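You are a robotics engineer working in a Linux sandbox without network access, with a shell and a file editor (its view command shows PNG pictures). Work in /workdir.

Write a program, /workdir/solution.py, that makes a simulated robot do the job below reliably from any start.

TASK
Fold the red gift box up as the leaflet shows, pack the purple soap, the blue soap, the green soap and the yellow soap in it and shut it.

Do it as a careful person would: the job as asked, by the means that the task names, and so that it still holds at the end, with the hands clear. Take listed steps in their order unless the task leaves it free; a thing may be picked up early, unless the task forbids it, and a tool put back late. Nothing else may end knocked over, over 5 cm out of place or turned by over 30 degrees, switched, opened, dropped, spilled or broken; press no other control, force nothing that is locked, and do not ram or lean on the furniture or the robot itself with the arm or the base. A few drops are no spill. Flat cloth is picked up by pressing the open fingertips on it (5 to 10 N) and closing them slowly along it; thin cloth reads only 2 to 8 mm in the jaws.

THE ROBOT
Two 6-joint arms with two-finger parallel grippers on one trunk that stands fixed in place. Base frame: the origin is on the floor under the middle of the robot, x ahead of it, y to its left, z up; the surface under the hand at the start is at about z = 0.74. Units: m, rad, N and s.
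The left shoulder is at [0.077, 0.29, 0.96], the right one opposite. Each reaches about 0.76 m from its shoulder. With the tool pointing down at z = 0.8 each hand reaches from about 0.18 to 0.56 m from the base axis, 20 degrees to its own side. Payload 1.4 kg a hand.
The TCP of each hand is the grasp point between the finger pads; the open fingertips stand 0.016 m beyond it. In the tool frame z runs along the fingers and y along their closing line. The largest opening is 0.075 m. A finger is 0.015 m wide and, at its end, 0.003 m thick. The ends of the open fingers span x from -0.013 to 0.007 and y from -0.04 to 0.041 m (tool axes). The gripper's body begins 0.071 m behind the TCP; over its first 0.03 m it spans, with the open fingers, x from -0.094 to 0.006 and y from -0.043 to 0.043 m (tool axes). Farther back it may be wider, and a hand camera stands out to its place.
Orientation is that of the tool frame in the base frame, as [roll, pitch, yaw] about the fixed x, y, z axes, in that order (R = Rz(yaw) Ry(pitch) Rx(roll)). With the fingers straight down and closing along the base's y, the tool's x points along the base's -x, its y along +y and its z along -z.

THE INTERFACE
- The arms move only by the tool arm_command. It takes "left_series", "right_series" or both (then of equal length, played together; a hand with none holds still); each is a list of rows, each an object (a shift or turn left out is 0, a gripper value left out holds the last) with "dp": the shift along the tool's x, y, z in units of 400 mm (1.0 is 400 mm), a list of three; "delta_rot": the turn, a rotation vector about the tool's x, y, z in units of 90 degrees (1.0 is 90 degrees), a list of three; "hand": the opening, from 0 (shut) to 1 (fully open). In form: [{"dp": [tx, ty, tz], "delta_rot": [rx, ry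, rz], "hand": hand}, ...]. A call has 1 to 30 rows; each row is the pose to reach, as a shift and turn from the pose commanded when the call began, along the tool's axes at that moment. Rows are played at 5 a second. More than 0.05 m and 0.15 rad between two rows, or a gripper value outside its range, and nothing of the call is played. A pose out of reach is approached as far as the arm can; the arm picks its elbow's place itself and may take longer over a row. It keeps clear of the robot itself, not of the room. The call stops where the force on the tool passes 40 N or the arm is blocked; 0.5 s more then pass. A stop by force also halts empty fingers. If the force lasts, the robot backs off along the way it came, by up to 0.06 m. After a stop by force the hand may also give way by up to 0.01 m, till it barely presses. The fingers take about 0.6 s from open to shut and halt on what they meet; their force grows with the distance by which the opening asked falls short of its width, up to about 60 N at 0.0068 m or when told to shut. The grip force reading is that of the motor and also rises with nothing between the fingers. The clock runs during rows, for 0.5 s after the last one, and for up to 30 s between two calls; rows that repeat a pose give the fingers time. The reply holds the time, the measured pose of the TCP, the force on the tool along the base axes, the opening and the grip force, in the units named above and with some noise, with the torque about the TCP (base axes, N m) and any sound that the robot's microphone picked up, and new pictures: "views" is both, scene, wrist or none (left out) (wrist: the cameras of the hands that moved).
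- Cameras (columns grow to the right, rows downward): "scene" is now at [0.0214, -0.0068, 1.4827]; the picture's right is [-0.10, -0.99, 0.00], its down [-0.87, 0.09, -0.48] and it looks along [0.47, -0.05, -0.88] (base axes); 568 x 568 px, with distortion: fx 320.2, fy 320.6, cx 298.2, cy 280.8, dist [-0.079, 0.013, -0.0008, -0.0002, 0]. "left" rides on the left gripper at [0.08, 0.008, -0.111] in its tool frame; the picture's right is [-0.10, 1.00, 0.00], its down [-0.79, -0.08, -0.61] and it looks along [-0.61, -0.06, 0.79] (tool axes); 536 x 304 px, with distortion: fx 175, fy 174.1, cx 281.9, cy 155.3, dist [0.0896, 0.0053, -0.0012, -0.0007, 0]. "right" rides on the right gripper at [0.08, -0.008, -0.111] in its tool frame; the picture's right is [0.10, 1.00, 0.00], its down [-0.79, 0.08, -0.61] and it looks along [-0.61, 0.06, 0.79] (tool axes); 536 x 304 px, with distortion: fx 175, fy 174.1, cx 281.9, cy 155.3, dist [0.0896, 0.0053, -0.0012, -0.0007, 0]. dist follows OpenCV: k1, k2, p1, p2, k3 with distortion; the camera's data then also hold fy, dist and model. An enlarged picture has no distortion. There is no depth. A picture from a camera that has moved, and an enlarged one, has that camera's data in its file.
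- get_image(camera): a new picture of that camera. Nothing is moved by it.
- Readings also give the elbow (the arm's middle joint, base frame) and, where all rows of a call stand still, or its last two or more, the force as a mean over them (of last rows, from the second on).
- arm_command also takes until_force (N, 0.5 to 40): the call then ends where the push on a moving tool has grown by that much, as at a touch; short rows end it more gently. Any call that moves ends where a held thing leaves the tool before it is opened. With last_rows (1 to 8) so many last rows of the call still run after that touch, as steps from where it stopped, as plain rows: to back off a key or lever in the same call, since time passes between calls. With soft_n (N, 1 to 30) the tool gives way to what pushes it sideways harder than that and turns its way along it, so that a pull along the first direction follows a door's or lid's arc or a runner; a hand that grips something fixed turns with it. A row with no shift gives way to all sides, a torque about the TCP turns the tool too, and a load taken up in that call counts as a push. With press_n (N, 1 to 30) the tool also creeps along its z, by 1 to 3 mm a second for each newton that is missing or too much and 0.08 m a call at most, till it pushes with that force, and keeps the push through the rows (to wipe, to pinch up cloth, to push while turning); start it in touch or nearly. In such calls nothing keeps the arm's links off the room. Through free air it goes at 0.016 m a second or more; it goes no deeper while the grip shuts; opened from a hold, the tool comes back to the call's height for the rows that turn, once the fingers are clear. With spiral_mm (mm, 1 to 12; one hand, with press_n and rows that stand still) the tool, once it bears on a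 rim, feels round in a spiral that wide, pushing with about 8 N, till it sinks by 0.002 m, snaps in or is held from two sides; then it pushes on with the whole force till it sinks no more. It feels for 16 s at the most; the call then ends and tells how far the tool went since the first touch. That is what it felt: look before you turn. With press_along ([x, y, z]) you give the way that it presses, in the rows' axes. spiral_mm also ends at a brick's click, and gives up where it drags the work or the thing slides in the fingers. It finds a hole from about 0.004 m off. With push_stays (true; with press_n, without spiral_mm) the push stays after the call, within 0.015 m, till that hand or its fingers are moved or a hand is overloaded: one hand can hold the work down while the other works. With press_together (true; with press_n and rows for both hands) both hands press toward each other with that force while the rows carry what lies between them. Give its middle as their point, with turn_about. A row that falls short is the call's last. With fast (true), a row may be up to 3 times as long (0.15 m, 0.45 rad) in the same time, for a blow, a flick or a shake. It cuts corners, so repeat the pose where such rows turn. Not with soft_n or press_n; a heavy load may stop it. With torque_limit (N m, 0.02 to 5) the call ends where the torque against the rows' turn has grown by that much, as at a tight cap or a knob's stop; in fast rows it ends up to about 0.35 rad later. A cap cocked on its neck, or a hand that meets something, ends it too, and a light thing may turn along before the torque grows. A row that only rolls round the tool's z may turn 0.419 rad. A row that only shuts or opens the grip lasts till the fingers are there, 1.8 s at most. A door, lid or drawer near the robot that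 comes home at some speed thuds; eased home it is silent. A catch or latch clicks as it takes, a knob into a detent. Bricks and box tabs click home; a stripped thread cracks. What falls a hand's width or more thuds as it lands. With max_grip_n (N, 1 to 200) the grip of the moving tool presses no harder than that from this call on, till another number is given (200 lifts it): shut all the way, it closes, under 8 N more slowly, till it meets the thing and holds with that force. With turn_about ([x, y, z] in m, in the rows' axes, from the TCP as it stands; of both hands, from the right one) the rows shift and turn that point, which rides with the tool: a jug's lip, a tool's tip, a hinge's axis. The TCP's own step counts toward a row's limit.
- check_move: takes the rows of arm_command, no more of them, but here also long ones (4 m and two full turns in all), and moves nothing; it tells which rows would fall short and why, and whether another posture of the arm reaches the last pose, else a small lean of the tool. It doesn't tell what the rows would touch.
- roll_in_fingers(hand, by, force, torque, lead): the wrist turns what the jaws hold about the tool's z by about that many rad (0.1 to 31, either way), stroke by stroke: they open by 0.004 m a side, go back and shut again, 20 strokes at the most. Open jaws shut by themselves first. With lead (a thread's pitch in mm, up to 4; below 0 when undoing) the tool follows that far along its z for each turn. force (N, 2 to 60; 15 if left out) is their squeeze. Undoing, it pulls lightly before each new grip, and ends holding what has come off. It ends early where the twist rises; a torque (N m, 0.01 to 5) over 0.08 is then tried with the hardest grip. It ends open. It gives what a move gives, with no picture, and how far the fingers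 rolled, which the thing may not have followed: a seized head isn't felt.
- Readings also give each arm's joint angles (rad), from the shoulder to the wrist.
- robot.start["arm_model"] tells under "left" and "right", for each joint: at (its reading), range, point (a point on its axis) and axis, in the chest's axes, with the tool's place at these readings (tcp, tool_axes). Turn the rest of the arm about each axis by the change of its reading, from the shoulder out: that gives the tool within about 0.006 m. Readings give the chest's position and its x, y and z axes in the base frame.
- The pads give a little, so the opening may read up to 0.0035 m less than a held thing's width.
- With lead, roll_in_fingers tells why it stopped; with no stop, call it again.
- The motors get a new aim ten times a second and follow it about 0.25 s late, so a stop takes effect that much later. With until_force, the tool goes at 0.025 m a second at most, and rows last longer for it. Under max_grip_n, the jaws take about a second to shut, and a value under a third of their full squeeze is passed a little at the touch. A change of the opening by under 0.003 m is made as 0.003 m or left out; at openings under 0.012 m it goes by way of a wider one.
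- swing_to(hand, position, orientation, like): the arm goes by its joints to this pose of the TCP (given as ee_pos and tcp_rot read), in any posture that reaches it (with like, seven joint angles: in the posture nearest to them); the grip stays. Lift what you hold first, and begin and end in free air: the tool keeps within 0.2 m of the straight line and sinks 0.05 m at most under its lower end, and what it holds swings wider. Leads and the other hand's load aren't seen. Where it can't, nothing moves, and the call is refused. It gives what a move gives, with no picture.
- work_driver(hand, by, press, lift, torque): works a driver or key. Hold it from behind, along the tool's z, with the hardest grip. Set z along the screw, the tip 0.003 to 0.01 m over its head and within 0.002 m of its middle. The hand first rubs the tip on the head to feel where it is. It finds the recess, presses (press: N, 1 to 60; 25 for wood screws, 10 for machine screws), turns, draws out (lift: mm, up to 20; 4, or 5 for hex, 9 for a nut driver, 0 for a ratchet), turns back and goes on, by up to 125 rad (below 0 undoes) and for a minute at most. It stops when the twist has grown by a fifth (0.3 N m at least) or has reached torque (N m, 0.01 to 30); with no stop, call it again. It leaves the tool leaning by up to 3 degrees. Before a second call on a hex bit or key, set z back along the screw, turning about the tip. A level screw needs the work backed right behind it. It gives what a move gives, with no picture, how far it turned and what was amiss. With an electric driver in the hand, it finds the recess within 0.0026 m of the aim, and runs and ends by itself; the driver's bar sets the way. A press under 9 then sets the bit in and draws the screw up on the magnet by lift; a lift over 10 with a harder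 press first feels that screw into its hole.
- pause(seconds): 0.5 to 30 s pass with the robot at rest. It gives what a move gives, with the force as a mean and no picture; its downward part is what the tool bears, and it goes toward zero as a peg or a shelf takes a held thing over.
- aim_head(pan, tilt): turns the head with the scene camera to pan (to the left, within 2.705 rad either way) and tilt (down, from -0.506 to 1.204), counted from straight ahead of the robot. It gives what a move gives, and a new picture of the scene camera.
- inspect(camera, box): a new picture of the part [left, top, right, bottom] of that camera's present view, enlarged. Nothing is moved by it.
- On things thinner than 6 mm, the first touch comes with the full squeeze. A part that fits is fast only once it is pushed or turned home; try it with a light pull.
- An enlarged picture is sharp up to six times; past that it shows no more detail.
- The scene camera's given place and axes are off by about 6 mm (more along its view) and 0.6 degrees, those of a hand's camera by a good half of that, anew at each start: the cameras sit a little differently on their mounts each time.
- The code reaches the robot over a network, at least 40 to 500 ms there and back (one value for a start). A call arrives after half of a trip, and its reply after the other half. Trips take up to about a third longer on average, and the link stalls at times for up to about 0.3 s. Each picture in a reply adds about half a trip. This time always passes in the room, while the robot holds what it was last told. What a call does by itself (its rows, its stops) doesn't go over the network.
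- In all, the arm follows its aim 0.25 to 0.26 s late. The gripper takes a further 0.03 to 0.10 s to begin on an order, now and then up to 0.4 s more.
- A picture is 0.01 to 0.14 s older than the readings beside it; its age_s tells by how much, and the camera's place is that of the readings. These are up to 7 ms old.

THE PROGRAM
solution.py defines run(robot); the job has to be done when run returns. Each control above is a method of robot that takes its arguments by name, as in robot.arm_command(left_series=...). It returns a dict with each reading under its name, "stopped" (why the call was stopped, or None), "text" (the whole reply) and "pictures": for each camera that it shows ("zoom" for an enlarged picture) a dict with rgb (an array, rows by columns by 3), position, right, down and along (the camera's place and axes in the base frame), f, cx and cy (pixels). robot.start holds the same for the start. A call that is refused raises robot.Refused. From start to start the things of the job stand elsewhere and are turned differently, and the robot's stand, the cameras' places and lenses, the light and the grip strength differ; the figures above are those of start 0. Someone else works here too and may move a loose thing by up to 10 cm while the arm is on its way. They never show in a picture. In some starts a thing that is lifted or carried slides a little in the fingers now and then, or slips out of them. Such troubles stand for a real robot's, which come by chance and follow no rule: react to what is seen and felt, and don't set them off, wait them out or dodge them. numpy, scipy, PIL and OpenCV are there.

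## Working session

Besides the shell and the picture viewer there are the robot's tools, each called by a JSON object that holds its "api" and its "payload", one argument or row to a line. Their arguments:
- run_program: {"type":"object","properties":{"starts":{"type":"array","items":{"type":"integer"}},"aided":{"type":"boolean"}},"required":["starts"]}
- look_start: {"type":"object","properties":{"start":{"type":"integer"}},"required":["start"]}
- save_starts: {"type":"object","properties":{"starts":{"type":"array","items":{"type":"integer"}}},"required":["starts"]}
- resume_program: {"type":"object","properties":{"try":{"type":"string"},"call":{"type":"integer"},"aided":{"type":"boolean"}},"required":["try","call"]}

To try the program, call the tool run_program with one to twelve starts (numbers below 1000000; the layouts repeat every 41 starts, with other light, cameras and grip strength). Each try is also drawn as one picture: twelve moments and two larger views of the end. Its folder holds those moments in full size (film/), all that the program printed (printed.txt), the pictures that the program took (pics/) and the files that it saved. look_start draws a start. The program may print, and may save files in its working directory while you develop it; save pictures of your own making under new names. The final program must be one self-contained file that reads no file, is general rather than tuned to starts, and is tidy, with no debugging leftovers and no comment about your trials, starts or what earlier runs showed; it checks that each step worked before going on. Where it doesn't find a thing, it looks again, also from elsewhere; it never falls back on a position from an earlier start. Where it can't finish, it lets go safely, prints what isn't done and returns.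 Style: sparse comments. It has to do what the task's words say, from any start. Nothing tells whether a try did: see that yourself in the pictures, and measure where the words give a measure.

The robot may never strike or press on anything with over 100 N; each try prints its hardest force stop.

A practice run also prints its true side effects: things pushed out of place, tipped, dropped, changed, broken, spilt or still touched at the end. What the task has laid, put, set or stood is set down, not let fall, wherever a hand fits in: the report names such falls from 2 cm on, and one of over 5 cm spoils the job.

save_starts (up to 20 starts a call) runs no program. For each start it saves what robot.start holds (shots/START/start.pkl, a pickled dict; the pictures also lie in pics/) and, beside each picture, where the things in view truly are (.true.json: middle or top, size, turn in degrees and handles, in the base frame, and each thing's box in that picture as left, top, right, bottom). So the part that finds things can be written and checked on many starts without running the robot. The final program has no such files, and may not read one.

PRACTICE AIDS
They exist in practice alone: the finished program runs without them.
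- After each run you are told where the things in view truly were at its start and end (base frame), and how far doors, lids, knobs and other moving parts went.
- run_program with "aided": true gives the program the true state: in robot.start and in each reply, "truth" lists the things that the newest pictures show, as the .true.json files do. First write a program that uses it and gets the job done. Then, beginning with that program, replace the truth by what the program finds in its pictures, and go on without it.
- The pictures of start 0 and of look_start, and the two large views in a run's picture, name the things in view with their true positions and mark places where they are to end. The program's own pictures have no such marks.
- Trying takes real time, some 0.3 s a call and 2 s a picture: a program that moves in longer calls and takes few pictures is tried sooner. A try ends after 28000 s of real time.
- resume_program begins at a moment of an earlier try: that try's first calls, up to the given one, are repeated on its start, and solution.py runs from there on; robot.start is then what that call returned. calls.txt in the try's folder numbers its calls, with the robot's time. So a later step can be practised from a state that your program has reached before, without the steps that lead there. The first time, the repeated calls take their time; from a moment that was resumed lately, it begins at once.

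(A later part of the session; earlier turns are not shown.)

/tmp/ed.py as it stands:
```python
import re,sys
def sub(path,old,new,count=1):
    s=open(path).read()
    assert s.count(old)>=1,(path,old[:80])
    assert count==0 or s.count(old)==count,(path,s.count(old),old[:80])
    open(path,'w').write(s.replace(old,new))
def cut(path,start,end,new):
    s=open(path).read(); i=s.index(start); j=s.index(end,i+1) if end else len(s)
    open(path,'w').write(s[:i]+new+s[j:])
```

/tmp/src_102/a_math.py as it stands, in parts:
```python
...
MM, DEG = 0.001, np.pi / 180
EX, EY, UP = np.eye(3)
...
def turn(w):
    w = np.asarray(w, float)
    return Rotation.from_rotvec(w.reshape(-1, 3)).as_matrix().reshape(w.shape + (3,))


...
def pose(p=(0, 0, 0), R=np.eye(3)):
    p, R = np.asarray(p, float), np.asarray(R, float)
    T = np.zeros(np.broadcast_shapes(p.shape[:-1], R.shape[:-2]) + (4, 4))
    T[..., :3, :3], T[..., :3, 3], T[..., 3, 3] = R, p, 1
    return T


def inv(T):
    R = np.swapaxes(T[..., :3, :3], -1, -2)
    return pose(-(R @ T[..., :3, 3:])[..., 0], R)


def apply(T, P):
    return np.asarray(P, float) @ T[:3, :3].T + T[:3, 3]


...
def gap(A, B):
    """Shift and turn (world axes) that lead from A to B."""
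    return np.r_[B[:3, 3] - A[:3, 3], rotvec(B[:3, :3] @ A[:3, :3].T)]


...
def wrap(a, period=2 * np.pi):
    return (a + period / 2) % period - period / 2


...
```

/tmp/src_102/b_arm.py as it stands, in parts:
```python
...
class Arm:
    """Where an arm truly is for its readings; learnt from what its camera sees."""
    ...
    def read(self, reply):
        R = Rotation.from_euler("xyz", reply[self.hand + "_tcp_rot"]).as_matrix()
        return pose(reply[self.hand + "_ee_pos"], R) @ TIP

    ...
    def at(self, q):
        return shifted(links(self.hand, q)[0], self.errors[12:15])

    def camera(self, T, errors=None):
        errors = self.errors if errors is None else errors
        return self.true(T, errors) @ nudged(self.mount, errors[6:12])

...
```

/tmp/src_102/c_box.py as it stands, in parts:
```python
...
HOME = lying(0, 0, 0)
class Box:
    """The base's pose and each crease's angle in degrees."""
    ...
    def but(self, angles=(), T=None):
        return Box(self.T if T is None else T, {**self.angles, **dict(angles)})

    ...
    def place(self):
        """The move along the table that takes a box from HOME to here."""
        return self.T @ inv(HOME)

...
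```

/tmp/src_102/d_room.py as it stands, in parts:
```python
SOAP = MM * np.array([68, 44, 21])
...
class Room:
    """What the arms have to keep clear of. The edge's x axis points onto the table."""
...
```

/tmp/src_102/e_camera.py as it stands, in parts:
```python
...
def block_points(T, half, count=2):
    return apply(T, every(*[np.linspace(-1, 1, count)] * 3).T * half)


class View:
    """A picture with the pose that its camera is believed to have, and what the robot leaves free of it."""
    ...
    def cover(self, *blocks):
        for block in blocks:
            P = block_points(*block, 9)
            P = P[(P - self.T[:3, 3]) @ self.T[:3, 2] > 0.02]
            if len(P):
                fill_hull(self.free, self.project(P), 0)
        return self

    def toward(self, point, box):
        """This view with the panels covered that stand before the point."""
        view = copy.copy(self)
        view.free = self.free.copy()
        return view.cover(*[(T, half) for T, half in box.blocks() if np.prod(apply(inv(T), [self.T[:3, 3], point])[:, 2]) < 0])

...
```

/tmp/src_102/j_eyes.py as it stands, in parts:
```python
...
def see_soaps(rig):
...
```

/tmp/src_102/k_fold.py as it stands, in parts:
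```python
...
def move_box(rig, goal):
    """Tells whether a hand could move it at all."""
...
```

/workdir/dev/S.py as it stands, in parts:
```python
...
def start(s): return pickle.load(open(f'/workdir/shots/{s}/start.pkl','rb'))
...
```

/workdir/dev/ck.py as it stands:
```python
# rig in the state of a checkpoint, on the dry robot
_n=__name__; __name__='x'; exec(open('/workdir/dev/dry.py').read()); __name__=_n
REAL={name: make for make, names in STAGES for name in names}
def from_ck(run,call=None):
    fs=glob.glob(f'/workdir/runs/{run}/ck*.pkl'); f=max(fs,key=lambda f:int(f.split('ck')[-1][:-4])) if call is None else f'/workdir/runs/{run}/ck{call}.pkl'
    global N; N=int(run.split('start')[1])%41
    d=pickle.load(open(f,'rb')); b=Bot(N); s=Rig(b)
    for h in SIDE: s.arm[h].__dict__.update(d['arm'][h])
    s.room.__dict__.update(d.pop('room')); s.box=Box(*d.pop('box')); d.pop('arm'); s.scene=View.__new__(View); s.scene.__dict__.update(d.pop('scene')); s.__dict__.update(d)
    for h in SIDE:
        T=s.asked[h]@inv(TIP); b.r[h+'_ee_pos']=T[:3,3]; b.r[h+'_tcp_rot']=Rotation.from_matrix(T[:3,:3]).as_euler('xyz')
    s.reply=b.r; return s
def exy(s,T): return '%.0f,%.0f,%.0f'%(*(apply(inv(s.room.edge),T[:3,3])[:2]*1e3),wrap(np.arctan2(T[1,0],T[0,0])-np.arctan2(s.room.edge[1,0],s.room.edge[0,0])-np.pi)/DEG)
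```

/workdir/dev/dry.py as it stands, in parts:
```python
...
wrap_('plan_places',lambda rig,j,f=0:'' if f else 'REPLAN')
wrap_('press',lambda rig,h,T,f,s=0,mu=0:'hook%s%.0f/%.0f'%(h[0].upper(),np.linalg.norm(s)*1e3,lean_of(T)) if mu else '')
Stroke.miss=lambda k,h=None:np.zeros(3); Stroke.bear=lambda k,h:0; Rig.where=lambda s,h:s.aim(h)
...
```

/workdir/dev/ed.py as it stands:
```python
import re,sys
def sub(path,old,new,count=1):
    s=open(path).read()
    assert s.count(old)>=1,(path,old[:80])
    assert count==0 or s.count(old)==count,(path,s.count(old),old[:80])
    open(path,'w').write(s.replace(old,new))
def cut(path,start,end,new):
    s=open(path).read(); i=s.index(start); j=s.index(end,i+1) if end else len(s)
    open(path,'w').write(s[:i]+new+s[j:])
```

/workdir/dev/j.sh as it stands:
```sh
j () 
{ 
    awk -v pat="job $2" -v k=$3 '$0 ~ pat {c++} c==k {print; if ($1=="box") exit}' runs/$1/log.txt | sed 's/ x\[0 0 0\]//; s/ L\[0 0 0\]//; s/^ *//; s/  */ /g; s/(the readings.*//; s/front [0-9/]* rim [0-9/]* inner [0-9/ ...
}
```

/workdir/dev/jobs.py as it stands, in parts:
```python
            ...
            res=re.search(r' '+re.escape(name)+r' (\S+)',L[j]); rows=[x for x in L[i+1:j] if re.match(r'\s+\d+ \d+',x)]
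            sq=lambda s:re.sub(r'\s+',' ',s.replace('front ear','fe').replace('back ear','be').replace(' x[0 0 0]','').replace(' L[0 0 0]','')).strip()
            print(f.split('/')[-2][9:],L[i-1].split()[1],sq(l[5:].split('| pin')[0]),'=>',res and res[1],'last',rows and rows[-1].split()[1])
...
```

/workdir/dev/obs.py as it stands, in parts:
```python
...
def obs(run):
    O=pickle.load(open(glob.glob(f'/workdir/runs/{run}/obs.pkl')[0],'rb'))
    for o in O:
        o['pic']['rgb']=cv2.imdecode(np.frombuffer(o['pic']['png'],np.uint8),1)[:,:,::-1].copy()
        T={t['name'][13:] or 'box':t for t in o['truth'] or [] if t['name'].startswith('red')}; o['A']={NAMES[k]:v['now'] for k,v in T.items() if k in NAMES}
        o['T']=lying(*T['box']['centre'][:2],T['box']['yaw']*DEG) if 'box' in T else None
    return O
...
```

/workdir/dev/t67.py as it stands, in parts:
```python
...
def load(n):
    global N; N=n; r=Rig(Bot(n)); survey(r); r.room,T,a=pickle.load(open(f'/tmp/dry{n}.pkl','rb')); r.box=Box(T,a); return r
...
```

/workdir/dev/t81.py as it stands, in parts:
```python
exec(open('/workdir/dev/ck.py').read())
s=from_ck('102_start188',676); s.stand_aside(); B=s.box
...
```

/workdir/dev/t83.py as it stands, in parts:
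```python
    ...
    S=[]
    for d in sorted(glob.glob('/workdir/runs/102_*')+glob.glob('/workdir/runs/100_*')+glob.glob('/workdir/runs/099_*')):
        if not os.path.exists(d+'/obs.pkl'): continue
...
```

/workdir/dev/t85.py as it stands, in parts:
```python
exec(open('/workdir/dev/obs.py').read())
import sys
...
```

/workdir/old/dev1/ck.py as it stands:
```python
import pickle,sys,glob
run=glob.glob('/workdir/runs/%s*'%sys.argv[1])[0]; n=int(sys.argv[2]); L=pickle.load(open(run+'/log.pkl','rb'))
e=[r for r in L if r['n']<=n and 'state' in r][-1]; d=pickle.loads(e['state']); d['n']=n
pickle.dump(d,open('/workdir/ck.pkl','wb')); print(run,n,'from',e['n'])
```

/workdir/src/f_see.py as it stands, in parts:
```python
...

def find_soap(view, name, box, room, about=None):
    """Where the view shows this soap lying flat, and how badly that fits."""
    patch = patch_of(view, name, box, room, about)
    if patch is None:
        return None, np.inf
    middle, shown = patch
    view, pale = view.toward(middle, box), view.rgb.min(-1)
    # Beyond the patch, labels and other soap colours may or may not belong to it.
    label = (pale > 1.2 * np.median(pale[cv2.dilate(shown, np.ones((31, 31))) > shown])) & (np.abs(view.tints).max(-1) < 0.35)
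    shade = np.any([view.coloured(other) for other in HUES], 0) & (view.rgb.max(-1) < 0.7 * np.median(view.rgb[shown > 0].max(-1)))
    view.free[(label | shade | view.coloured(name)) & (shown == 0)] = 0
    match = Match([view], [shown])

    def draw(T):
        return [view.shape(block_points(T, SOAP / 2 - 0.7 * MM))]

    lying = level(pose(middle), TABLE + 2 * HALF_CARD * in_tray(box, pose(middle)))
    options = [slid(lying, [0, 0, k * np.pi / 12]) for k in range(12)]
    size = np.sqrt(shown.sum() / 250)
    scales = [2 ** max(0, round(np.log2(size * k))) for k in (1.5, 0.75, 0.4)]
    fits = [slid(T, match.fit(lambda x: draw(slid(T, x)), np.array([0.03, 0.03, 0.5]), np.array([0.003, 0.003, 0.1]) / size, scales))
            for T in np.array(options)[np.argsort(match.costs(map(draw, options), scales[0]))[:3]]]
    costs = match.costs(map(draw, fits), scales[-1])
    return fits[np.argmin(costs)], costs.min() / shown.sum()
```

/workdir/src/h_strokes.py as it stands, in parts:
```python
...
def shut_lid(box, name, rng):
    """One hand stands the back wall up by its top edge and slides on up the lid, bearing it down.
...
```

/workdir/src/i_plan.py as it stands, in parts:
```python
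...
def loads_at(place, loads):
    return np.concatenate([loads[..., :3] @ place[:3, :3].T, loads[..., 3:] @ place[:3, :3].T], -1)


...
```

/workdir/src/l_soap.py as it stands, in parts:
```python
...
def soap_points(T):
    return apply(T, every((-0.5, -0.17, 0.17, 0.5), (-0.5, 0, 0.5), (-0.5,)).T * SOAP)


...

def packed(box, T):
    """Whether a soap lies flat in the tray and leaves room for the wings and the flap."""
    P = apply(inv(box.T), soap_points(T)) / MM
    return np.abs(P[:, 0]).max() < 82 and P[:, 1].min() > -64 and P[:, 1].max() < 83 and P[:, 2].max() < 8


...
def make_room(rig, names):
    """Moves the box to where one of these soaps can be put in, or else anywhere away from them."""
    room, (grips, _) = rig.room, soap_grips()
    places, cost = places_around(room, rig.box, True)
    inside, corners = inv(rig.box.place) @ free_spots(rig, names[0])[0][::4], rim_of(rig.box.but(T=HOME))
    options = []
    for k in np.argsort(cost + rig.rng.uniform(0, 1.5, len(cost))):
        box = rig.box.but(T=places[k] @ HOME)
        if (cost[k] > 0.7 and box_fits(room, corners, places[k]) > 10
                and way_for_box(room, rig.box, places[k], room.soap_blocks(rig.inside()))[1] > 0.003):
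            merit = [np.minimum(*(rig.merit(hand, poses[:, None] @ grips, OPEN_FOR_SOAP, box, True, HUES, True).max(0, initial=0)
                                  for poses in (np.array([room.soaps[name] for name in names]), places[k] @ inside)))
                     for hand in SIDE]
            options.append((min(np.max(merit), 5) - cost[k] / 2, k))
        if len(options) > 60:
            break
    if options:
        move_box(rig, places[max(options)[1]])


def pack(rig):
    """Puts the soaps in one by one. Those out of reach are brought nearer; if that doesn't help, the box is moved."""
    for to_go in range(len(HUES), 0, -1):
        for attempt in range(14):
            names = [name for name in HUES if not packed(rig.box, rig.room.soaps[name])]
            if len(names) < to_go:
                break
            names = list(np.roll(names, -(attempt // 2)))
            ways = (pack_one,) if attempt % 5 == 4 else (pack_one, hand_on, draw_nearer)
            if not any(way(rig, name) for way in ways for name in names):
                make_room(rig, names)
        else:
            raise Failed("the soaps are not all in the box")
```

View /workdir/pics/m.png

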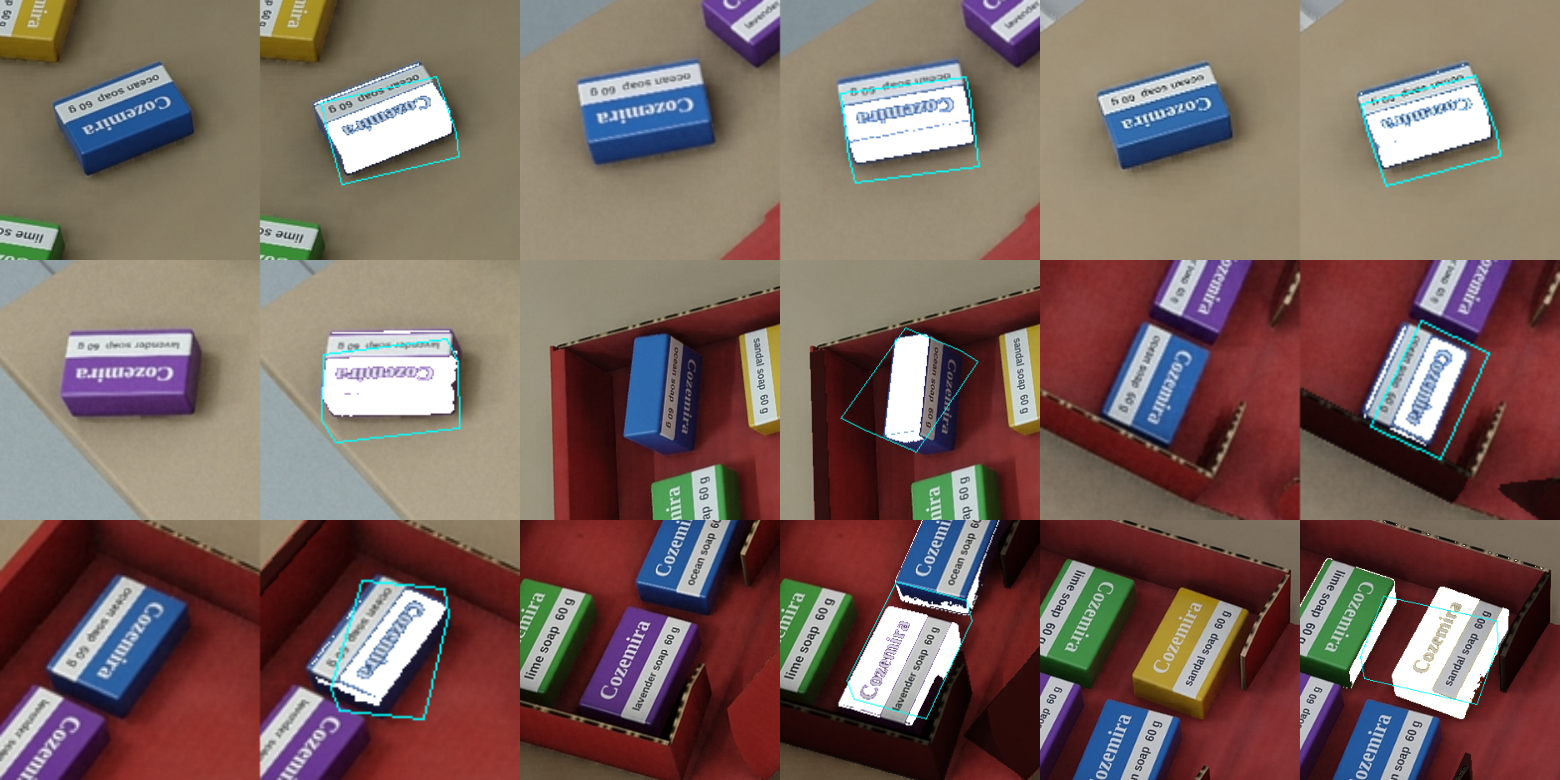

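```bash
cd /workdir && python dev/t85.py 133:714:b 150:556:b 161:881:p 161:1049:g 144:562:p 160:656:g 153:371:b 188:747:b >/dev/null && echo ok
```

```text
ok
```

View /workdir/pics/m.png

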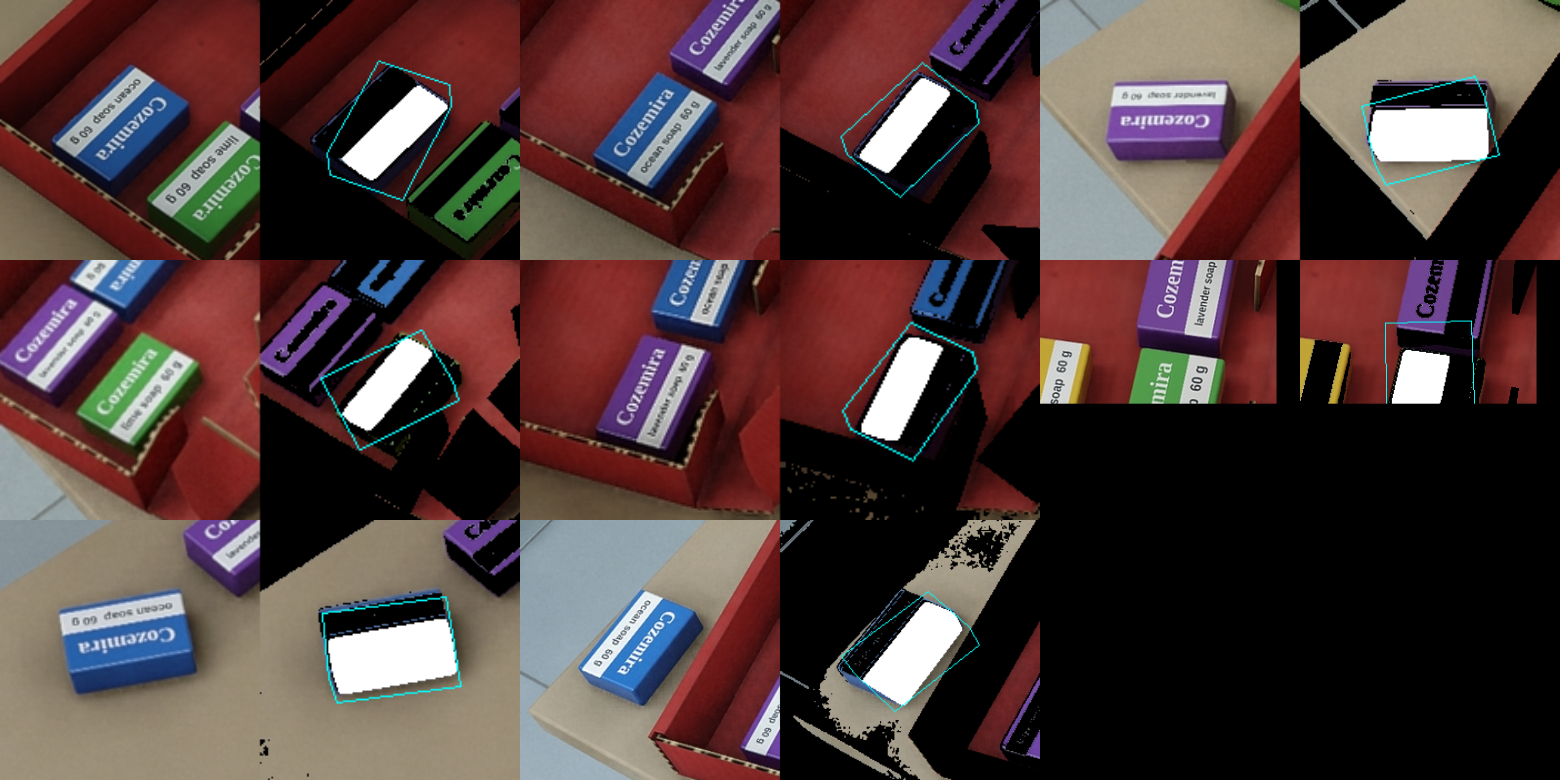

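```bash
cd /workdir && cat > /tmp/e6.py <<'EOF'
exec(open('/workdir/dev/ed.py').read())
sub('src/l_soap.py','''def packed(box, T):
    """Whether a soap lies flat in the tray and leaves room for the wings and the flap."""
    P = apply(inv(box.T), soap_points(T)) / MM
    return np.abs(P[:, 0]).max() < 82 and P[:, 1].min() > -64 and P[:, 1].max() < 83 and P[:, 2].max() < 8
''','''def packed(box, T, slack=0):
    """Whether a soap lies in the tray and leaves room for the wings and the flap, give or take so many millimetres."""
    x, y, _ = apply(inv(box.T), soap_points(T)).T / MM
    return max(np.abs(x).max() - 82, -64 - y.min(), y.max() - 83) < slack
''')
sub('src/l_soap.py','''        move_box(rig, places[max(options)[1]])
''','''        move_box(rig, places[max(options)[1]])
    see_soaps(rig)
''')
sub('src/l_soap.py','if not packed(rig.box, rig.room.soaps[name])]','if not packed(rig.box, rig.room.soaps[name], attempt)]')
EOF
python /tmp/e6.py; cat > dev/t86.py <<'EOF'
exec(open('/workdir/dev/obs.py').read())
src=open('/tmp/src_102/f_see.py').read(); exec(src[src.index('def find_soap('):].replace('def find_soap(','def old_find('))
R=[]
for d in sorted(glob.glob('/workdir/runs/102_*')):
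    for o in pickle.load(open(d+'/obs.pkl','rb')):
        if o['tag']!='hover': continue
        o['pic']['rgb']=cv2.imdecode(np.frombuffer(o['pic']['png'],np.uint8),1)[:,:,::-1].copy(); h=o['camera']; name=o['names']
        room=Room(); room.__dict__.update(pickle.loads(o['room'])); box=Box(*o['prior']); arm=Arm(h,start(int(d[-3:])%41)); arm.errors,arm.mount=o['arm'][h]
        view=View(o['pic'],arm.camera(arm.read(o['reply'])),o['white'][h],o['balls']).cover(*room.leaflet); T=room.soaps[name]
        (A,ma),(B,mb)=(f(view,name,box,room,T[:3,3]) for f in (old_find,find_soap))
        if A is None or B is None:
            if (A is None)!=(B is None): print('none',d[-3:],o['n'],A is None)
            continue
        e=gap(A,B); R.append((np.linalg.norm(e[:2])*1e3,abs(wrap(e[5],np.pi))/DEG,ma,mb))
        if R[-1][0]>3 or R[-1][1]>4: print(d[-3:],o['n'],name,np.round(R[-1],2),'to prior',*['%.0f/%.0f'%(np.linalg.norm(gap(T,X)[:2])*1e3,wrap(gap(T,X)[5],np.pi)/DEG) for X in(A,B)])
R=np.array(R); print(len(R),np.percentile(R,[50,90,100],axis=0).round(2),(R[:,2:]>0.12).sum(0))
EOF
export OMP_NUM_THREADS=1 OPENBLAS_NUM_THREADS=1; python dev/t86.py 2>&1 | tail -30
```

```text
160 651 blue [ 8.37 18.08  1.56  0.85] to prior 32/13 40/-5
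161 949 purple [10.04 19.05  0.44  0.05] to prior 2/17 12/36
161 962 purple [5.98 9.73 0.12 0.02] to prior 6/16 10/26
161 999 purple [16.76  9.93  0.33  0.03] to prior 10/4 10/13
162 464 blue [3.11 3.51 0.06 0.05] to prior 12/2 11/-2
163 73 green [5.92 0.78 0.41 0.24] to prior 39/-17 45/-18
163 110 green [4.87 7.68 0.3  0.13] to prior 13/-5 10/3
163 122 yellow [3.72 4.06 0.09 0.01] to prior 12/8 15/4
163 131 yellow [ 8.53 46.39  0.16  0.06] to prior 52/19 59/-27
163 138 yellow [4.15 3.21 0.11 0.01] to prior 10/7 14/3
163 147 yellow [ 9.82 34.24  0.17  0.11] to prior 58/19 59/-15
163 163 yellow [4.51 2.72 0.1  0.01] to prior 11/6 16/4
163 683 blue [4.94 1.29 0.1  0.34] to prior 4/2 8/1
163 758 yellow [0.73 4.13 0.03 0.02] to prior 5/19 5/23
163 760 yellow [12.07 88.61  0.15  0.01] to prior 6/-88 9/0
184 547 yellow [4.59 7.3  0.07 0.07] to prior 8/1 13/8
188 92 purple [ 2.81 16.7   1.44  1.04] to prior 32/-7 29/10
188 100 purple [3.49 1.02 1.42 1.01] to prior 31/9 27/10
188 107 purple [ 2.04 11.13  0.65  0.58] to prior 21/-5 20/6
188 131 blue [1.02 4.25 0.14 0.05] to prior 4/1 5/-4
188 710 green [3.35 5.09 0.06 0.06] to prior 6/4 5/-2
188 820 blue [ 3.94 10.06  0.25  0.1 ] to prior 18/-13 15/-3
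192 619 purple [10.24 15.44  0.01  0.29] to prior 4/-1 8/15
192 655 green [13.55  3.1   0.01  0.05] to prior 6/1 8/4
195 554 blue [5.92 4.36 1.04 0.61] to prior 26/9 20/4
195 559 blue [2.67 4.37 0.32 0.28] to prior 13/10 14/5
197 522 blue [ 5.97 10.67  0.2   0.03] to prior 9/9 3/-2
135 [[ 0.95  1.02  0.04  0.01]
 [ 5.95  9.39  0.32  0.13]
 [25.14 88.61  2.04  1.04]] [28 15]
```

```bash
cd /workdir && . dev/j.sh; for k in 1 2 3; do j 102_start159 'shut' $k 200 | tail -14; done;  grep -c "job shut" runs/102_start159/log.txt; grep -n "job back " runs/102_start159/log.txt | cut -c1-170
```

```text
0
193:  job back ear+ right z [ 0.35 -0.27 -0.9 ] x [-0.8  0.4 -0.4] p [ 90. 117.] | pin [ 38. -22.] [-0.1   0.61 -0.78] from -32
203:  job back ear- right z [-0.03 -0.22 -0.97] x [-0.1  1.  -0.2] p [-85. 130.] | pin [ 16. -47.] [-0.45 -0.23 -0.86] from -39
371:  job back right z [-0.17 -0.82 -0.55] x [ 1.  -0.1 -0.1] p [-20. 168.] | pin [ 24. -15.] [-0.03 -0.13 -0.99] from 0,25
396:  job back right z [-0.34 -0.78 -0.53] x [ 0.9 -0.3 -0.2] p [  0. 169.] | pin [ 16. -18.] [-0.09  0.29 -0.95] from 0,31
481:  job back right z [-0.34 -0.7  -0.63] x [ 0.9 -0.3 -0.2] p [ 0. 41.] | pin [  0. -94.] [-0.42  0.63 -0.65] from 17,44,61
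485:  job back right z [-0.34 -0.7  -0.63] x [-0.9  0.3  0.2] p [ 0. 40.] | pin [  0. -95.] [-0.42  0.56 -0.71] from 46,54,60
489:  job back right z [-0.64 -0.57 -0.51] x [ 0.8 -0.5 -0.4] p [ 0. 41.] | pin [  0. -95.] [-0.56  0.53 -0.63] from 51,54,61
493:  job back right z [-0.5  -0.64 -0.58] x [-0.9  0.4  0.3] p [20. 41.] | pin [  0. -95.] [-0.48  0.56 -0.68] from 51,54,60
```

```bash
cd /workdir && python - <<'EOF'
exec(open('/workdir/dev/ed.py').read())
cut('dev/t86.py',"        e=gap(A,B)",None,'''        U=[pose(t['centre'],turn(t['yaw']*DEG*UP)) for t in o['truth'] if t['name']=='soap']
        if not U: continue
        u=min(U,key=lambda u:np.linalg.norm(u[:2,3]-T[:2,3])); vis=view.at(view.toward(T[:3,3],box).free,block_points(T,SOAP/2,4)[None]).mean()
        if vis<0.4: continue
        R.append([v for X,m in((A,ma),(B,mb)) for v in (np.linalg.norm(gap(u,X)[:2])*1e3,abs(wrap(gap(u,X)[5],np.pi))/DEG,m)])
        if np.linalg.norm(gap(A,B)[:2])>0.005 or abs(R[-1][1]-R[-1][4])>5: print(d[-3:],o['n'],name,'vis %.1f old %.0f %.0f %.2f new %.0f %.0f %.2f'%(vis,*R[-1]))
R=np.array(R)
for k in(0,3): ok=R[:,k+2]<0.12; print(len(R),ok.sum(),np.percentile(R[ok,k:k+2],[50,90,100],axis=0).round(1).T.tolist())
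''')
EOF
export OMP_NUM_THREADS=1 OPENBLAS_NUM_THREADS=1; python dev/t86.py 2>&1 | tail -30; sed -n 481,520p runs/102_start159/log.txt | sed 's/ x\[0 0 0\]//; s/ L\[0 0 0\]//; s/^ *//; s/  */ /g; s/front [0-9/]* rim [0-9/]* inner [0-9/]* //' | cut -c1-200 | head -28
```

```text
159 90 blue vis 1.0 old 10 12 0.32 new 6 4 0.09
159 759 blue vis 1.0 old 17 5 0.31 new 9 4 0.06
160 554 blue vis 0.9 old 39 80 2.04 new 16 2 0.48
160 641 blue vis 1.0 old 28 14 1.54 new 37 2 0.90
160 646 blue vis 1.0 old 29 5 1.56 new 34 1 0.95
160 651 blue vis 1.0 old 30 11 1.56 new 37 7 0.85
161 949 purple vis 0.7 old 5 20 0.44 new 5 1 0.05
161 962 purple vis 0.8 old 2 13 0.12 new 7 4 0.02
161 999 purple vis 0.8 old 11 16 0.33 new 10 6 0.03
163 73 green vis 0.9 old 28 17 0.41 new 22 18 0.24
163 131 yellow vis 1.0 old 47 19 0.16 new 53 28 0.06
163 147 yellow vis 0.9 old 53 19 0.17 new 53 16 0.11
163 760 yellow vis 1.0 old 13 89 0.15 new 2 1 0.01
184 547 yellow vis 0.6 old 5 1 0.07 new 9 8 0.07
188 820 blue vis 1.0 old 22 13 0.25 new 19 3 0.10
192 619 purple vis 0.5 old 21 0 0.01 new 13 15 0.29
192 655 green vis 0.6 old 22 0 0.01 new 10 3 0.05
195 554 blue vis 1.0 old 27 9 1.04 new 21 5 0.61
197 522 blue vis 1.0 old 4 10 0.20 new 3 1 0.03
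135 107 [[9.0, 18.4, 27.5], [0.8, 3.1, 8.2]]
135 120 [[9.2, 17.5, 53.3], [1.1, 3.5, 27.6]]
job back right z [-0.34 -0.7 -0.63] x [ 0.9 -0.3 -0.2] p [ 0. 41.] | pin [ 0. -94.] [-0.42 0.63 -0.65] from 17,44,61
840 2 17,44,61 w0 g42 e[2 0 2] F[1 1 3] t1 | e[1 0 -2] F[-3 -5 -3] t-2
box 846 93,491,22 moved [-2. -7.] -1.4 err [-0. 0.] 0.2 [0.08] back 46 lid 54 flap 60 side+ 89 fe+ 91 be+ 87 wing+ 102 side- 93 fe- 90 be- 79 wing- 93
CK 846 before back t=3002 clock=1760
job back right z [-0.34 -0.7 -0.63] x [-0.9 0.3 0.2] p [ 0. 40.] | pin [ 0. -95.] [-0.42 0.56 -0.71] from 46,54,60
850 2 46,50,60 w0 g42 e[-1 2 -1] F[1 3 2] t-1 | e[-1 0 -3] F[-3 -4 -2] t-1
box 856 100,500,25 moved [-10. -5.] 2.8 err [-1. -1.] -0.1 [0.08] back 51 lid 54 flap 61 side+ 89 fe+ 90 be+ 88 wing+ 102 side- 92 fe- 90 be- 79 wing- 93
CK 856 before back t=3043 clock=1796
job back right z [-0.64 -0.57 -0.51] x [ 0.8 -0.5 -0.4] p [ 0. 41.] | pin [ 0. -95.] [-0.56 0.53 -0.63] from 51,54,61
860 2 51,50,61 w0 g42 e[1 1 2] F[2 2 2] t-1 | e[2 -1 -3] F[-4 -5 -3] t-1
box 867 102,505,26 moved [-4. -3.] 1.5 err [-2. -1.] 0.4 [0.1] back 51 lid 54/53 flap 60/60 side+ 89/89 fe+ 88/90 be+ 88/91 wing+ 102/101 side- 92 fe- 90 be- 79 wing- 93
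CK 867 before back t=3081 clock=1829
job back right z [-0.5 -0.64 -0.58] x [-0.9 0.4 0.3] p [20. 41.] | pin [ 0. -95.] [-0.48 0.56 -0.68] from 51,54,60
871 2 51,50,60 w0 g42 e[3 -3 -2] F[1 3 2] t-2 | e[-1 0 -3] F[-4 -5 -3] t-1
872 2 51,50,60 w0 g42 e[0 0 -2] F[0 -2 -2] t-1 | e[0 0 -4] F[-2 -2 -1] t-1
874 18 deepest 90,69,60 true 89,71,60,90,101,93,92,? d [-13. -5.] w0 g42 e[-1 3 -1] L[0 -1 -1] F[2 7 2] t1 | e[0 -5 -7] F[-1 -3 -1] t-1
875 41 90,90,90 w0 g41 e[-3 3 -1] F[-2 -6 -2] t1 | e[2 1 -2] F[-1 -1 1] t-1
box 879 110,525,30 moved [-17. -13.] 3.7 err [-1. -0.] 0.1 [0.16] back 88 lid 93 flap 88 side+ 89 fe+ 90 be+ 88 wing+ 102 side- 92 fe- 90 be- 79 wing- 93
## DONE
CK 879 end t=3122 clock=1868
```

```bash
cd /workdir && grep -E "^ *(84[0-4]|85[0-3]|86[0-4]) " runs/102_start159/calls.txt | cut -c1-260; sed -n 108,135p dev/harness.py | cut -c1-420; grep -n "job back " runs/102_start161/log.txt | cut -c1-20 | tr '\n' ' '
```

```text
840 1743.2 s arm_command
841 1747.3 s arm_command
842 1749.5 s arm_command
843 1751.5 s arm_command
844 1755.8 s arm_command
850 1775.0 s arm_command
851 1779.0 s arm_command
852 1781.4 s arm_command
853 1783.4 s arm_command
860 1809.2 s arm_command
861 1813.2 s arm_command
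862 1815.8 s arm_command
863 1817.8 s arm_command
864 1825.4 s arm_command
def _(old,k,end):
    s=k.rig; job=s.job; W=k.work; R=s.box.T[:3,:3].T; i=lambda v:' '.join('%d'%round(x) for x in v)
    for e in [*range(k.done+CHUNK,end,CHUNK),end]:
        old(k,e); miss=k.miss(); j=e-1; mark=W.marks.get(e,''); t=''; B=None
        if k.helpers and AIDED and (WATCH==2 and mark not in('table','press') and k.loads[k.hand][j].any() or WATCH and (mark in('held','deepest','squeezed','latch','ajar') or W.grips.get(e)==200) or WATCH==3):
            s.truth=None; picture_of(s,'scene'); tr=s.truth or []; B,seen,tilt=true_box(s,s.box) if tr else (s.box,set(),0)
            if not set(job.moving)<=seen: picture_of(s,k.hand); s.truth=tr+[x for x in s.truth or [] if x['name'] not in {y['name'] for y in tr}]; B,seen,tilt=true_box(s,s.box)
            t='true %s d %s%s'%(','.join('%.0f'%B.angles[n] if n in seen else '?' for n in job.moving+[n for n in ALSO if n not in job.moving]),(R@(s.world@B.T-s.box.T)[:3,3]*1000).round()[:2],' tilt %s'%tilt if tilt else '')
        log('    ',s.n,j,mark,fmt(W.boxes[j],job.moving) if k.helpers else '',t,'w%.0f g%.0f e[%s] L[%s] x[%s] F[%s] t%.0f'%(s.width(k.hand)*1e3,s.reply[k.hand+'_grip_force'],i(-R@miss*1000),i(R@k.loads[k.hand][j,:3]),i(R@k.extra),i(R@s.reply[k.hand+'_force']),s.trim[k.hand][2]*1e3),
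            *['| e[%s] F[%s] t%.0f'%(i(R@(s.where(o)-k.poses[o][j])[:3,3]*1000),i(R@s.reply[o+'_force']),s.trim[o][2]*1e3) for o in k.helpers])
Rig.job=None
@hook('perform')
def _(old,s,job,h,a,b):
    checkpoint(s,'before '+job.moving[0]); z=job.work.poses[a,len(job.work.boxes)//3]; p=job.helper.poses[b,9]
    log('  job',job.moving[0],h,'z',z[:3,2].round(2),'x',z[:3,0].round(1),'p',(z[:2,3]*1e3).round(),'| pin',(p[:2,3]*1e3).round(),p[:3,2].round(2),'from',fmt(s.box,job.moving))
    BRIEF.append(short('roll' if 'rim' in job.after and 'side+' in job.after else 'shut' if job.after.get('back',0)>60 else job.moving[0])+h[0].upper())
    s.job=job; old(s,job,h,a,b); s.job=None
def edge_xy(s,T): return '%.0f,%.0f,%.0f'%(*(apply(inv(s.room.edge),T[:3,3])[:2]*1e3),wrap(np.arctan2(T[1,0],T[0,0])-np.arctan2(s.room.edge[1,0],s.room.edge[0,0])-np.pi)/DEG)
for _name in('tow_box','drag_box'):
    @hook(_name)
    def _(old,s,goal,_name=_name): checkpoint(s,_name); log('  ',_name,edge_xy(s,s.box.T),'->',edge_xy(s,goal)); BRIEF.append(_name[:3]); return old(s,goal)
LASTG=[]
@hook('carry')
def _(old,s,n,o,h,f,w,l,g):
    log('  carry',n,h,edge_xy(s,s.room.soaps[n]),'->',edge_xy(s,g),'leans %.0f %.0f tip %.0f'%(lean_of(f),lean_of(l),np.arccos(min(1,g[2,2]))/DEG)); LASTG[:]=h,g; old(s,n,o,h,f,w,l,g)
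@hook('plan_carry')
def _(old,s,*a):
    r=old(s,*a)
443:  job back ear+  457:  job back ear-  583:  job back right 628:  job back right 680:  job back right 687:  job back right 694:  job back right 701:  job back right 706:  job back right 
```

```bash
cd /workdir && cat > dev/t87.py <<'EOF'
exec(open('/workdir/dev/ck.py').read())
s=from_ck('102_start159',846); B=s.box; print(repr(B.place[2,:3].tolist()))
job=shut_lid(B.but(T=HOME),'shut',np.random.default_rng(1)); print(job.work.marks,job.work.steered.keys(),job.helper.loads[0,:22,:3].round(2)[:,1], loads_at(B.place,job.helper.loads[0])[18].tolist())
EOF
export OMP_NUM_THREADS=1 OPENBLAS_NUM_THREADS=1; python dev/t87.py; sed -n 680,712p runs/102_start161/log.txt | sed 's/ x\[0 0 0\]//; s/ L\[0 0 0\]//; s/^ *//; s/  */ /g; s/front [0-9/]* rim [0-9/]* inner [0-9/]* //' | cut -c1-190; grep -h -A3 "deepest 90,69" runs/10[02]_*/log.txt | grep deepest | sed 's/.*true//' | cut -c1-150
```

```text
[0.0, 0.0, 0.999999999999997]
{19: 'deepest'} dict_keys([3, 19]) [0.   0.   0.   0.2  1.18 1.53 1.74 1.82 1.82 1.79 2.78 2.7  2.14 1.52 1.09 0.81 0.61 0.46 0.48 0.   0.   0.  ] [-0.18431386150432882, -0.44279208588990915, 0.0, 0.0, 0.0, 0.0]
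job back right z [-0.34 -0.7 -0.63] x [ 0.9 -0.3 -0.2] p [ 0. 41.] | pin [ 0. -94.] [-0.57 0.56 -0.6 ] from 22,44,68
1073 2 22,44,68 w0 g0 e[1 -2 0] F[0 2 3] t1 | e[1 0 -4] F[-2 -4 -2] t-1
box 1079 99,497,9 moved [ 1. -4.] -3.2 err [ 1. -3.] -0.4 [0.04] back 48 lid 54/53 flap 56/62 side+ 89/89 fe+ 90/90 be+ 106/97 wing+ 93/93 side- 89 fe- 91 be- 92 wing- 93
CK 1079 tow_box t=3544 clock=2303
tow_box 99,497,9 -> 95,497,22
box 1084 96,498,21 moved [-1. -0.] -1.5 err [ 3. -1.] -0.5 [0.06] back 46 lid 55/52 flap 56/62 side+ 89/89 fe+ 90/90 be+ 105/97 wing+ 93/93 side- 90 fe- 90 be- 92 wing- 93
CK 1084 before back t=3559 clock=2320
job back right z [-0.17 -0.73 -0.66] x [-1. 0.1 0.1] p [20. 40.] | pin [ 0. -93.] [-0.34 0.66 -0.67] from 46,55,56
1088 2 46,50,56 w0 g0 e[-2 0 1] F[0 2 1] t-1 | e[2 1 -2] F[-3 -4 -2] t1
box 1094 97,507,19 moved [-4. -8.] -1.6 err [ 3. -2.] -0.0 [0.06] back 50 lid 57/54 flap 56/62 side+ 89/89 fe+ 90/90 be+ 104/96 wing+ 93/93 side- 89 fe- 90 be- 92 wing- 92
CK 1094 tow_box t=3589 clock=2354
tow_box 97,507,19 -> 95,486,11
box 1099 95,491,12 moved [-1. -6.] 0.8 err [ 3. -2.] -0.4 [0.05] back 49 lid 55/53 flap 55/62 side+ 89/89 fe+ 90/90 be+ 104/96 wing+ 95/93 side- 89 fe- 90 be- 92 wing- 92
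CK 1099 before back t=3601 clock=2370
job back right z [ 0. -0.74 -0.67] x [-1. 0. 0.] p [ 0. 40.] | pin [ 0. -95.] [-0.6 0.51 -0.62] from 49,55,55
1103 2 49,50,55 w0 g0 e[-1 0 0] F[0 3 2] t-1 | e[1 0 -2] F[-2 -4 -1] t0
box 1110 103,499,14 moved [-10. -5.] 2.2 err [ 2. -2.] -0.2 [0.06] back 52 lid 55 flap 57 side+ 89/89 fe+ 90/90 be+ 104 wing+ 96/93 side- 89 fe- 90 be- 92 wing- 91
CK 1110 tow_box t=3643 clock=2407
tow_box 103,499,14 -> 95,486,11
box 1115 96,491,12 moved [-2. -5.] 0.7 err [ 2. -1.] -0.5 [0.06] back 50 lid 55/53 flap 55/62 side+ 89/89 fe+ 90/90 be+ 104/96 wing+ 96/93 side- 89 fe- 90 be- 92 wing- 92
CK 1115 before back t=3661 clock=2424
job back right z [-0.34 -0.7 -0.63] x [ 0.9 -0.3 -0.2] p [ 0. 40.] | pin [ 0. -95.] [-0.5 0.48 -0.72] from 50,55,55
1119 2 50,50,55 w0 g0 e[1 -1 1] F[0 2 4] t1 | e[1 2 -2] F[-2 -4 -2] t-1
box 1125 98,478,9 moved [ 0. 13.] -2.5 err [ 3. -2.] -0.0 [0.04] back 52 lid 55/53 flap 47/52 side+ 89/89 fe+ 90/90 be+ 104/89 wing+ 96/93 side- 89 fe- 90 be- 92 wing- 92
## VIS[be+104/89]
CK 1125 before back t=3699 clock=2453
job back right z [ 0.17 -0.73 -0.66] x [-1. -0.1 -0.1] p [ 0. 40.] | pin [ 0. -94.] [-0.57 0.55 -0.61] from 52,55,47
1129 2 52,50,47 w0 g0 e[1 -2 0] F[0 3 3] t-1 | e[0 0 -2] F[-2 -4 -2] t-1
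1131 18 deepest 90,69,47 true 89,72,54,90,93,92,?,? d [-3. -6.] w0 g0 e[-4 6 -3] L[0 -1 -1] F[1 9 1] t-1 | e[-3 -5 -5] F[0 1 0] t-1
1134 18 deepest 90,69,47 true 88,74,54,90,93,92,?,100 d [-3. 1.] w0 g0 e[1 -6 3] L[0 -1 -1] x[0 -3 -2] F[0 6 1] t-1 | e[-1 4 0] F[1 0 1] t-1
1135 41 90,90,90 w0 g0 e[1 0 -1] F[0 -8 -1] t-1 | e[-2 2 -2] F[-1 -2 0] t-1
box 1138 100,479,13 moved [-3. -0.] 3.8 err [ 2. -1.] -0.2 [0.17] back 89/89 lid 104/93 flap 86/87 side+ 90/90 fe+ 90 be+ 103/93 wing+ 95/93 side- 90/90 fe- 90 be- 95/93 wing- 92/92
## VIS[lid104/93 be+103/93]
 89,72,61,89,101,91,?,? d [-2.  1.] w0 g40 e[-1 0 4] L[0 -1 -1] x[0 0 0] F[1 4 1] t-0 | e[0 0 -1] F[-2 -3 -1] t-5
 89,72,61,89,91,90,?,99 d [-0. -4.] w0 g45 e[-1 -3 2] L[0 -1 -1] x[0 0 0] F[1 5 0] t-1 | e[-1 -2 -4] F[1 1 1] t0
 85,74,59,89,93,93,90,? d [0. 0.] w0 g40 e[-2 -1 1] L[0 -1 -1] x[0 0 0] F[1 4 0] t-4 | e[0 -1 -2] F[4 4 2] t-3
 88,74,64,89,92,90,?,? d [ 6. -5.] w0 g41 e[5 5 -6] L[0 -1 -1] x[0 0 0] F[3 8 3] t-3 | e[-4 -6 -4] F[1 -1 1] t-2
 90,70,60,89,88,90,?,? d [13. -9.] w0 g37 e[5 6 -7] L[0 -1 -1] x[0 0 0] F[1 3 -1] t-3 | e[-13 -6 0] F[0 -1 2] t-6
 88,72,62,89,99,92,?,? d [-5. -9.] w0 g27 e[1 -3 2] L[0 -1 -1] x[0 0 0] F[2 2 0] t-1 | e[-1 -6 -1] F[3 -1 1] t-1
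 88,72,62,89,94,92,?,? d [ 2. -1.] w0 g39 e[-1 -1 2] L[0 -1 -1] x[0 0 0] F[0 3 1] t-1 | e[1 1 -2] F[0 0 -1] t-2
 89,71,60,90,101,93,92,? d [-13.  -5.] w0 g42 e[-1 3 -1] L[0 -1 -1] x[0 0 0] F[2 7 2] t1 | e[0 -5 -7] F[-1 -3 -1] t-1
 89,72,60,89,99,90,90,? d [-2. -4.] w0 g42 e[1 7 -6] L[0 -1 -1] x[0 0 0] F[1 3 1] t-1 | e[-3 -5 -5] F[0 -2 2] t1
 87,73,60,89,99,90,90,? d [-2. -4.] w0 g42 e[-1 -5 2] L[0 -1 -1] x[1 0 2] F[-1 -1 -1] t-1 | e[-3 -4 -3] F[-3 -4 -2] t1
 89,72,54,90,93,92,?,? d [-3. -6.] w0 g0 e[-4 6 -3] L[0 -1 -1] x[0 0 0] F[1 9 1] t-1 | e[-3 -5 -5] F[0 1 0] t-1
 88,74,54,90,93,92,?,100 d [-3.  1.] w0 g0 e[1 -6 3] L[0 -1 -1] x[0 -3 -2] F[0 6 1] t-1 | e[-1 4 0] F[1 0 1] t-1
 89,72,61,89,89,89,?,? d [-1. -1.] w0 g36 e[0 -3 -2] L[0 -1 -1] x[0 0 0] F[5 4 1] t-2 | e[0 -2 -2] F[1 -1 2] t-1
 88,71,60,89,92,91,?,? d [ 0. -6.] w0 g40 e[1 -3 1] L[0 -1 -1] x[0 0 0] F[1 2 0] t0 | e[-2 -2 -1] F[-3 -3 -1] t-1
 89,72,68,89,94,92,?,? d [-1. -1.] w0 g42 e[1 -3 -3] L[0 -1 -1] x[0 0 0] F[2 1 1] t-4 | e[0 -1 -2] F[-1 -1 0] t-1
 87,74,57,89,92,90,?,? d [ 0. -2.] w0 g40 e[0 -2 1] L[0 -1 -1] x[0 0 0] F[2 7 1] t-1 | e[0 0 -2] F[1 1 0] t-1
 88,72,65,89,92,?,?,? d [ 0. -8.] w0 g0 e[1 2 -3] L[0 -1 -1] x[0 0 0] F[3 4 0] t-1 | e[-4 -7 -1] F[1 0 0] t2
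```

```bash
cd /workdir && sed -n 12,35p dev/harness.py | cut -c1-400; sed -n 838,848p runs/102_start159/calls.txt; grep -o "shut.*" runs/102_start159/printed.txt | cut -c1-300; grep -o "shut.*" runs/102_start161/printed.txt | cut -c1-400
```

```text
        g=lambda *a,**k:f(old,*a,**k)
        if owner: setattr(owner,name,g)
        else: G[name]=g
    return deco
Rig.n=0; Rig.watch=None; Rig.truth=None
@hook('call',Rig)
def _(old,s,name,**k):
    r=old(s,name,**k); s.n+=1
    more=[l for l in r['text'].split('\n') if not l.startswith(('left_','right_','chest','head pan','clock')) and 'joints allow' not in l and not l.startswith('stops so far')]
    if more and name in('arm_command','swing_to') and (name=='arm_command' or r['stopped']):
        log('  !',s.n,' | '.join(more)[:260]); t=' '.join(more)
        BRIEF.append('!%d:'%s.n+('slip' if 'held thing' in t else 'reach' if 'out of reach' in t else 'stop' if r['stopped'] else t.replace('heard: ','')[:14]))
    if 'truth' in r and r.get('pictures'): s.truth=r['truth']
    return r
def true_box(s,prior):
    T={t['name'][13:] or 'box':t for t in s.truth if t['name'].startswith('red')}; A={NAMES[k]:v['now'] for k,v in T.items() if k in NAMES}; P=prior.T
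    if 'box' in T: c=T['box']['centre']; P=lying(c[0],c[1],T['box']['yaw']*DEG)
    B=prior.but(A,P)
    if 'back' not in A and 'lid' in T:
        c=T['lid']['centre']; l=B.angles['lid']*DEG; y=apply(inv(P),c)[1]-0.0865
        B=B.but({'back':(np.arctan2(c[2]-0.7415,y)-np.arctan2(0.0816*np.sin(l),0.048+0.0816*np.cos(l)))/DEG})
    return B,set(A),T.get('box',{}).get('tilt',0)
def true_soaps(s): return [pose(t['centre'],turn([0,0,t['yaw']*DEG])) for t in s.truth if t['name']=='soap']
def fmt(B,names): return ','.join('%.0f'%B.angles[n] for n in names)
838 1741.5 s arm_command
839 1741.8 s inspect
840 1743.2 s arm_command
841 1747.3 s arm_command
842 1749.5 s arm_command
843 1751.5 s arm_command
844 1755.8 s arm_command
845 1760.0 s arm_command
846 1760.3 s inspect
847 1767.2 s arm_command
848 1773.2 s arm_command
shutR=46,54,60 shutR=51,54,61 shutR=51,54,60 shutR=88,93,88 DONE | n=879 clock=1868 t=3127
shutR=48,54,56 tow shutR=50,57,56 tow shutR=52,55,57 tow shutR=52,55,47 VIS[be+104/89] shutR=89,104,86 VIS[lid104/93 be+103/93] DONE | n=1138 clock=2492 t=3751
```

```bash
cd /workdir && cat mk.py; sed -n 160,185p dev/harness.py | cut -c1-300; grep -n "^CK" runs/102_start159/log.txt | tail -6
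```

```text
# mk.py [aided] [EXTRA.py] [RUN:CALL]   -> solution.py with the dev harness
import sys,glob,base64,pickle,py_compile,numpy as np
A=sys.argv[1:]; src=''.join(open(f).read().rstrip()+'\n\n\n' for f in sorted(glob.glob('/workdir/src/[a-w]_*.py')))
if A==['final']: out=src.rstrip()+'\n'
else:
    ck=[a for a in A if ':' in a]; st=None
    if ck: st=[base64.b64encode(open(glob.glob('/workdir/runs/%s*/ck%s.pkl'%tuple(c.split(':')))[0],'rb').read()).decode() for c in ck]
    out=src+f'STATE={st!r}\n'+open('/workdir/dev/harness.py').read()
    for a in A:
        if a.endswith('.py'): out+=open(a).read()
open('/workdir/solution.py','w').write(out); py_compile.compile('/workdir/solution.py',doraise=True); print(len(out.split('\n')),'lines')
        for h in(*SIDE,'scene'): robot.start.setdefault('pictures',{}).setdefault(h,dict(position=[0,0,0],right=[1,0,0],down=[0,1,0],along=[0,0,1],rgb=np.uint8(np.random.rand(8,8,3)*200)))
    G['AIDED']='truth' in robot.start; s=Rig(robot)
    if STATE: restore(s); s.__dict__.pop('halted',0); Rig.tell0=Rig.tell_anew; G['survey']=G['calibrate']=lambda *a:None
    try: MAIN(s); brief('DONE')
    except (Failed,robot.Refused) as e: brief('FAILED %s'%e); log(traceback.format_exc())
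    except Exception: brief('ERROR '+traceback.format_exc()[-700:])
    if s.box: checkpoint(s,'end')
    if LOOK_AWAY:
        try: s.robot.aim_head(pan=2.6,tilt=-0.4)
        except Exception: pass
    print(' '.join(BRIEF),'| n=%d clock=%.0f t=%.0f'%(s.n,s.reply['clock'],time.time()-T_START))
CHUNK=99; LOOK_AWAY=False; WATCH=1; ALSO=[]; MAIN=lambda s:do_the_job(s)
472:CK 823 carry t=2944 clock=1706
480:CK 836 before back t=2972 clock=1729
484:CK 846 before back t=3002 clock=1760
488:CK 856 before back t=3043 clock=1796
492:CK 867 before back t=3081 clock=1829
500:CK 879 end t=3122 clock=1868
```

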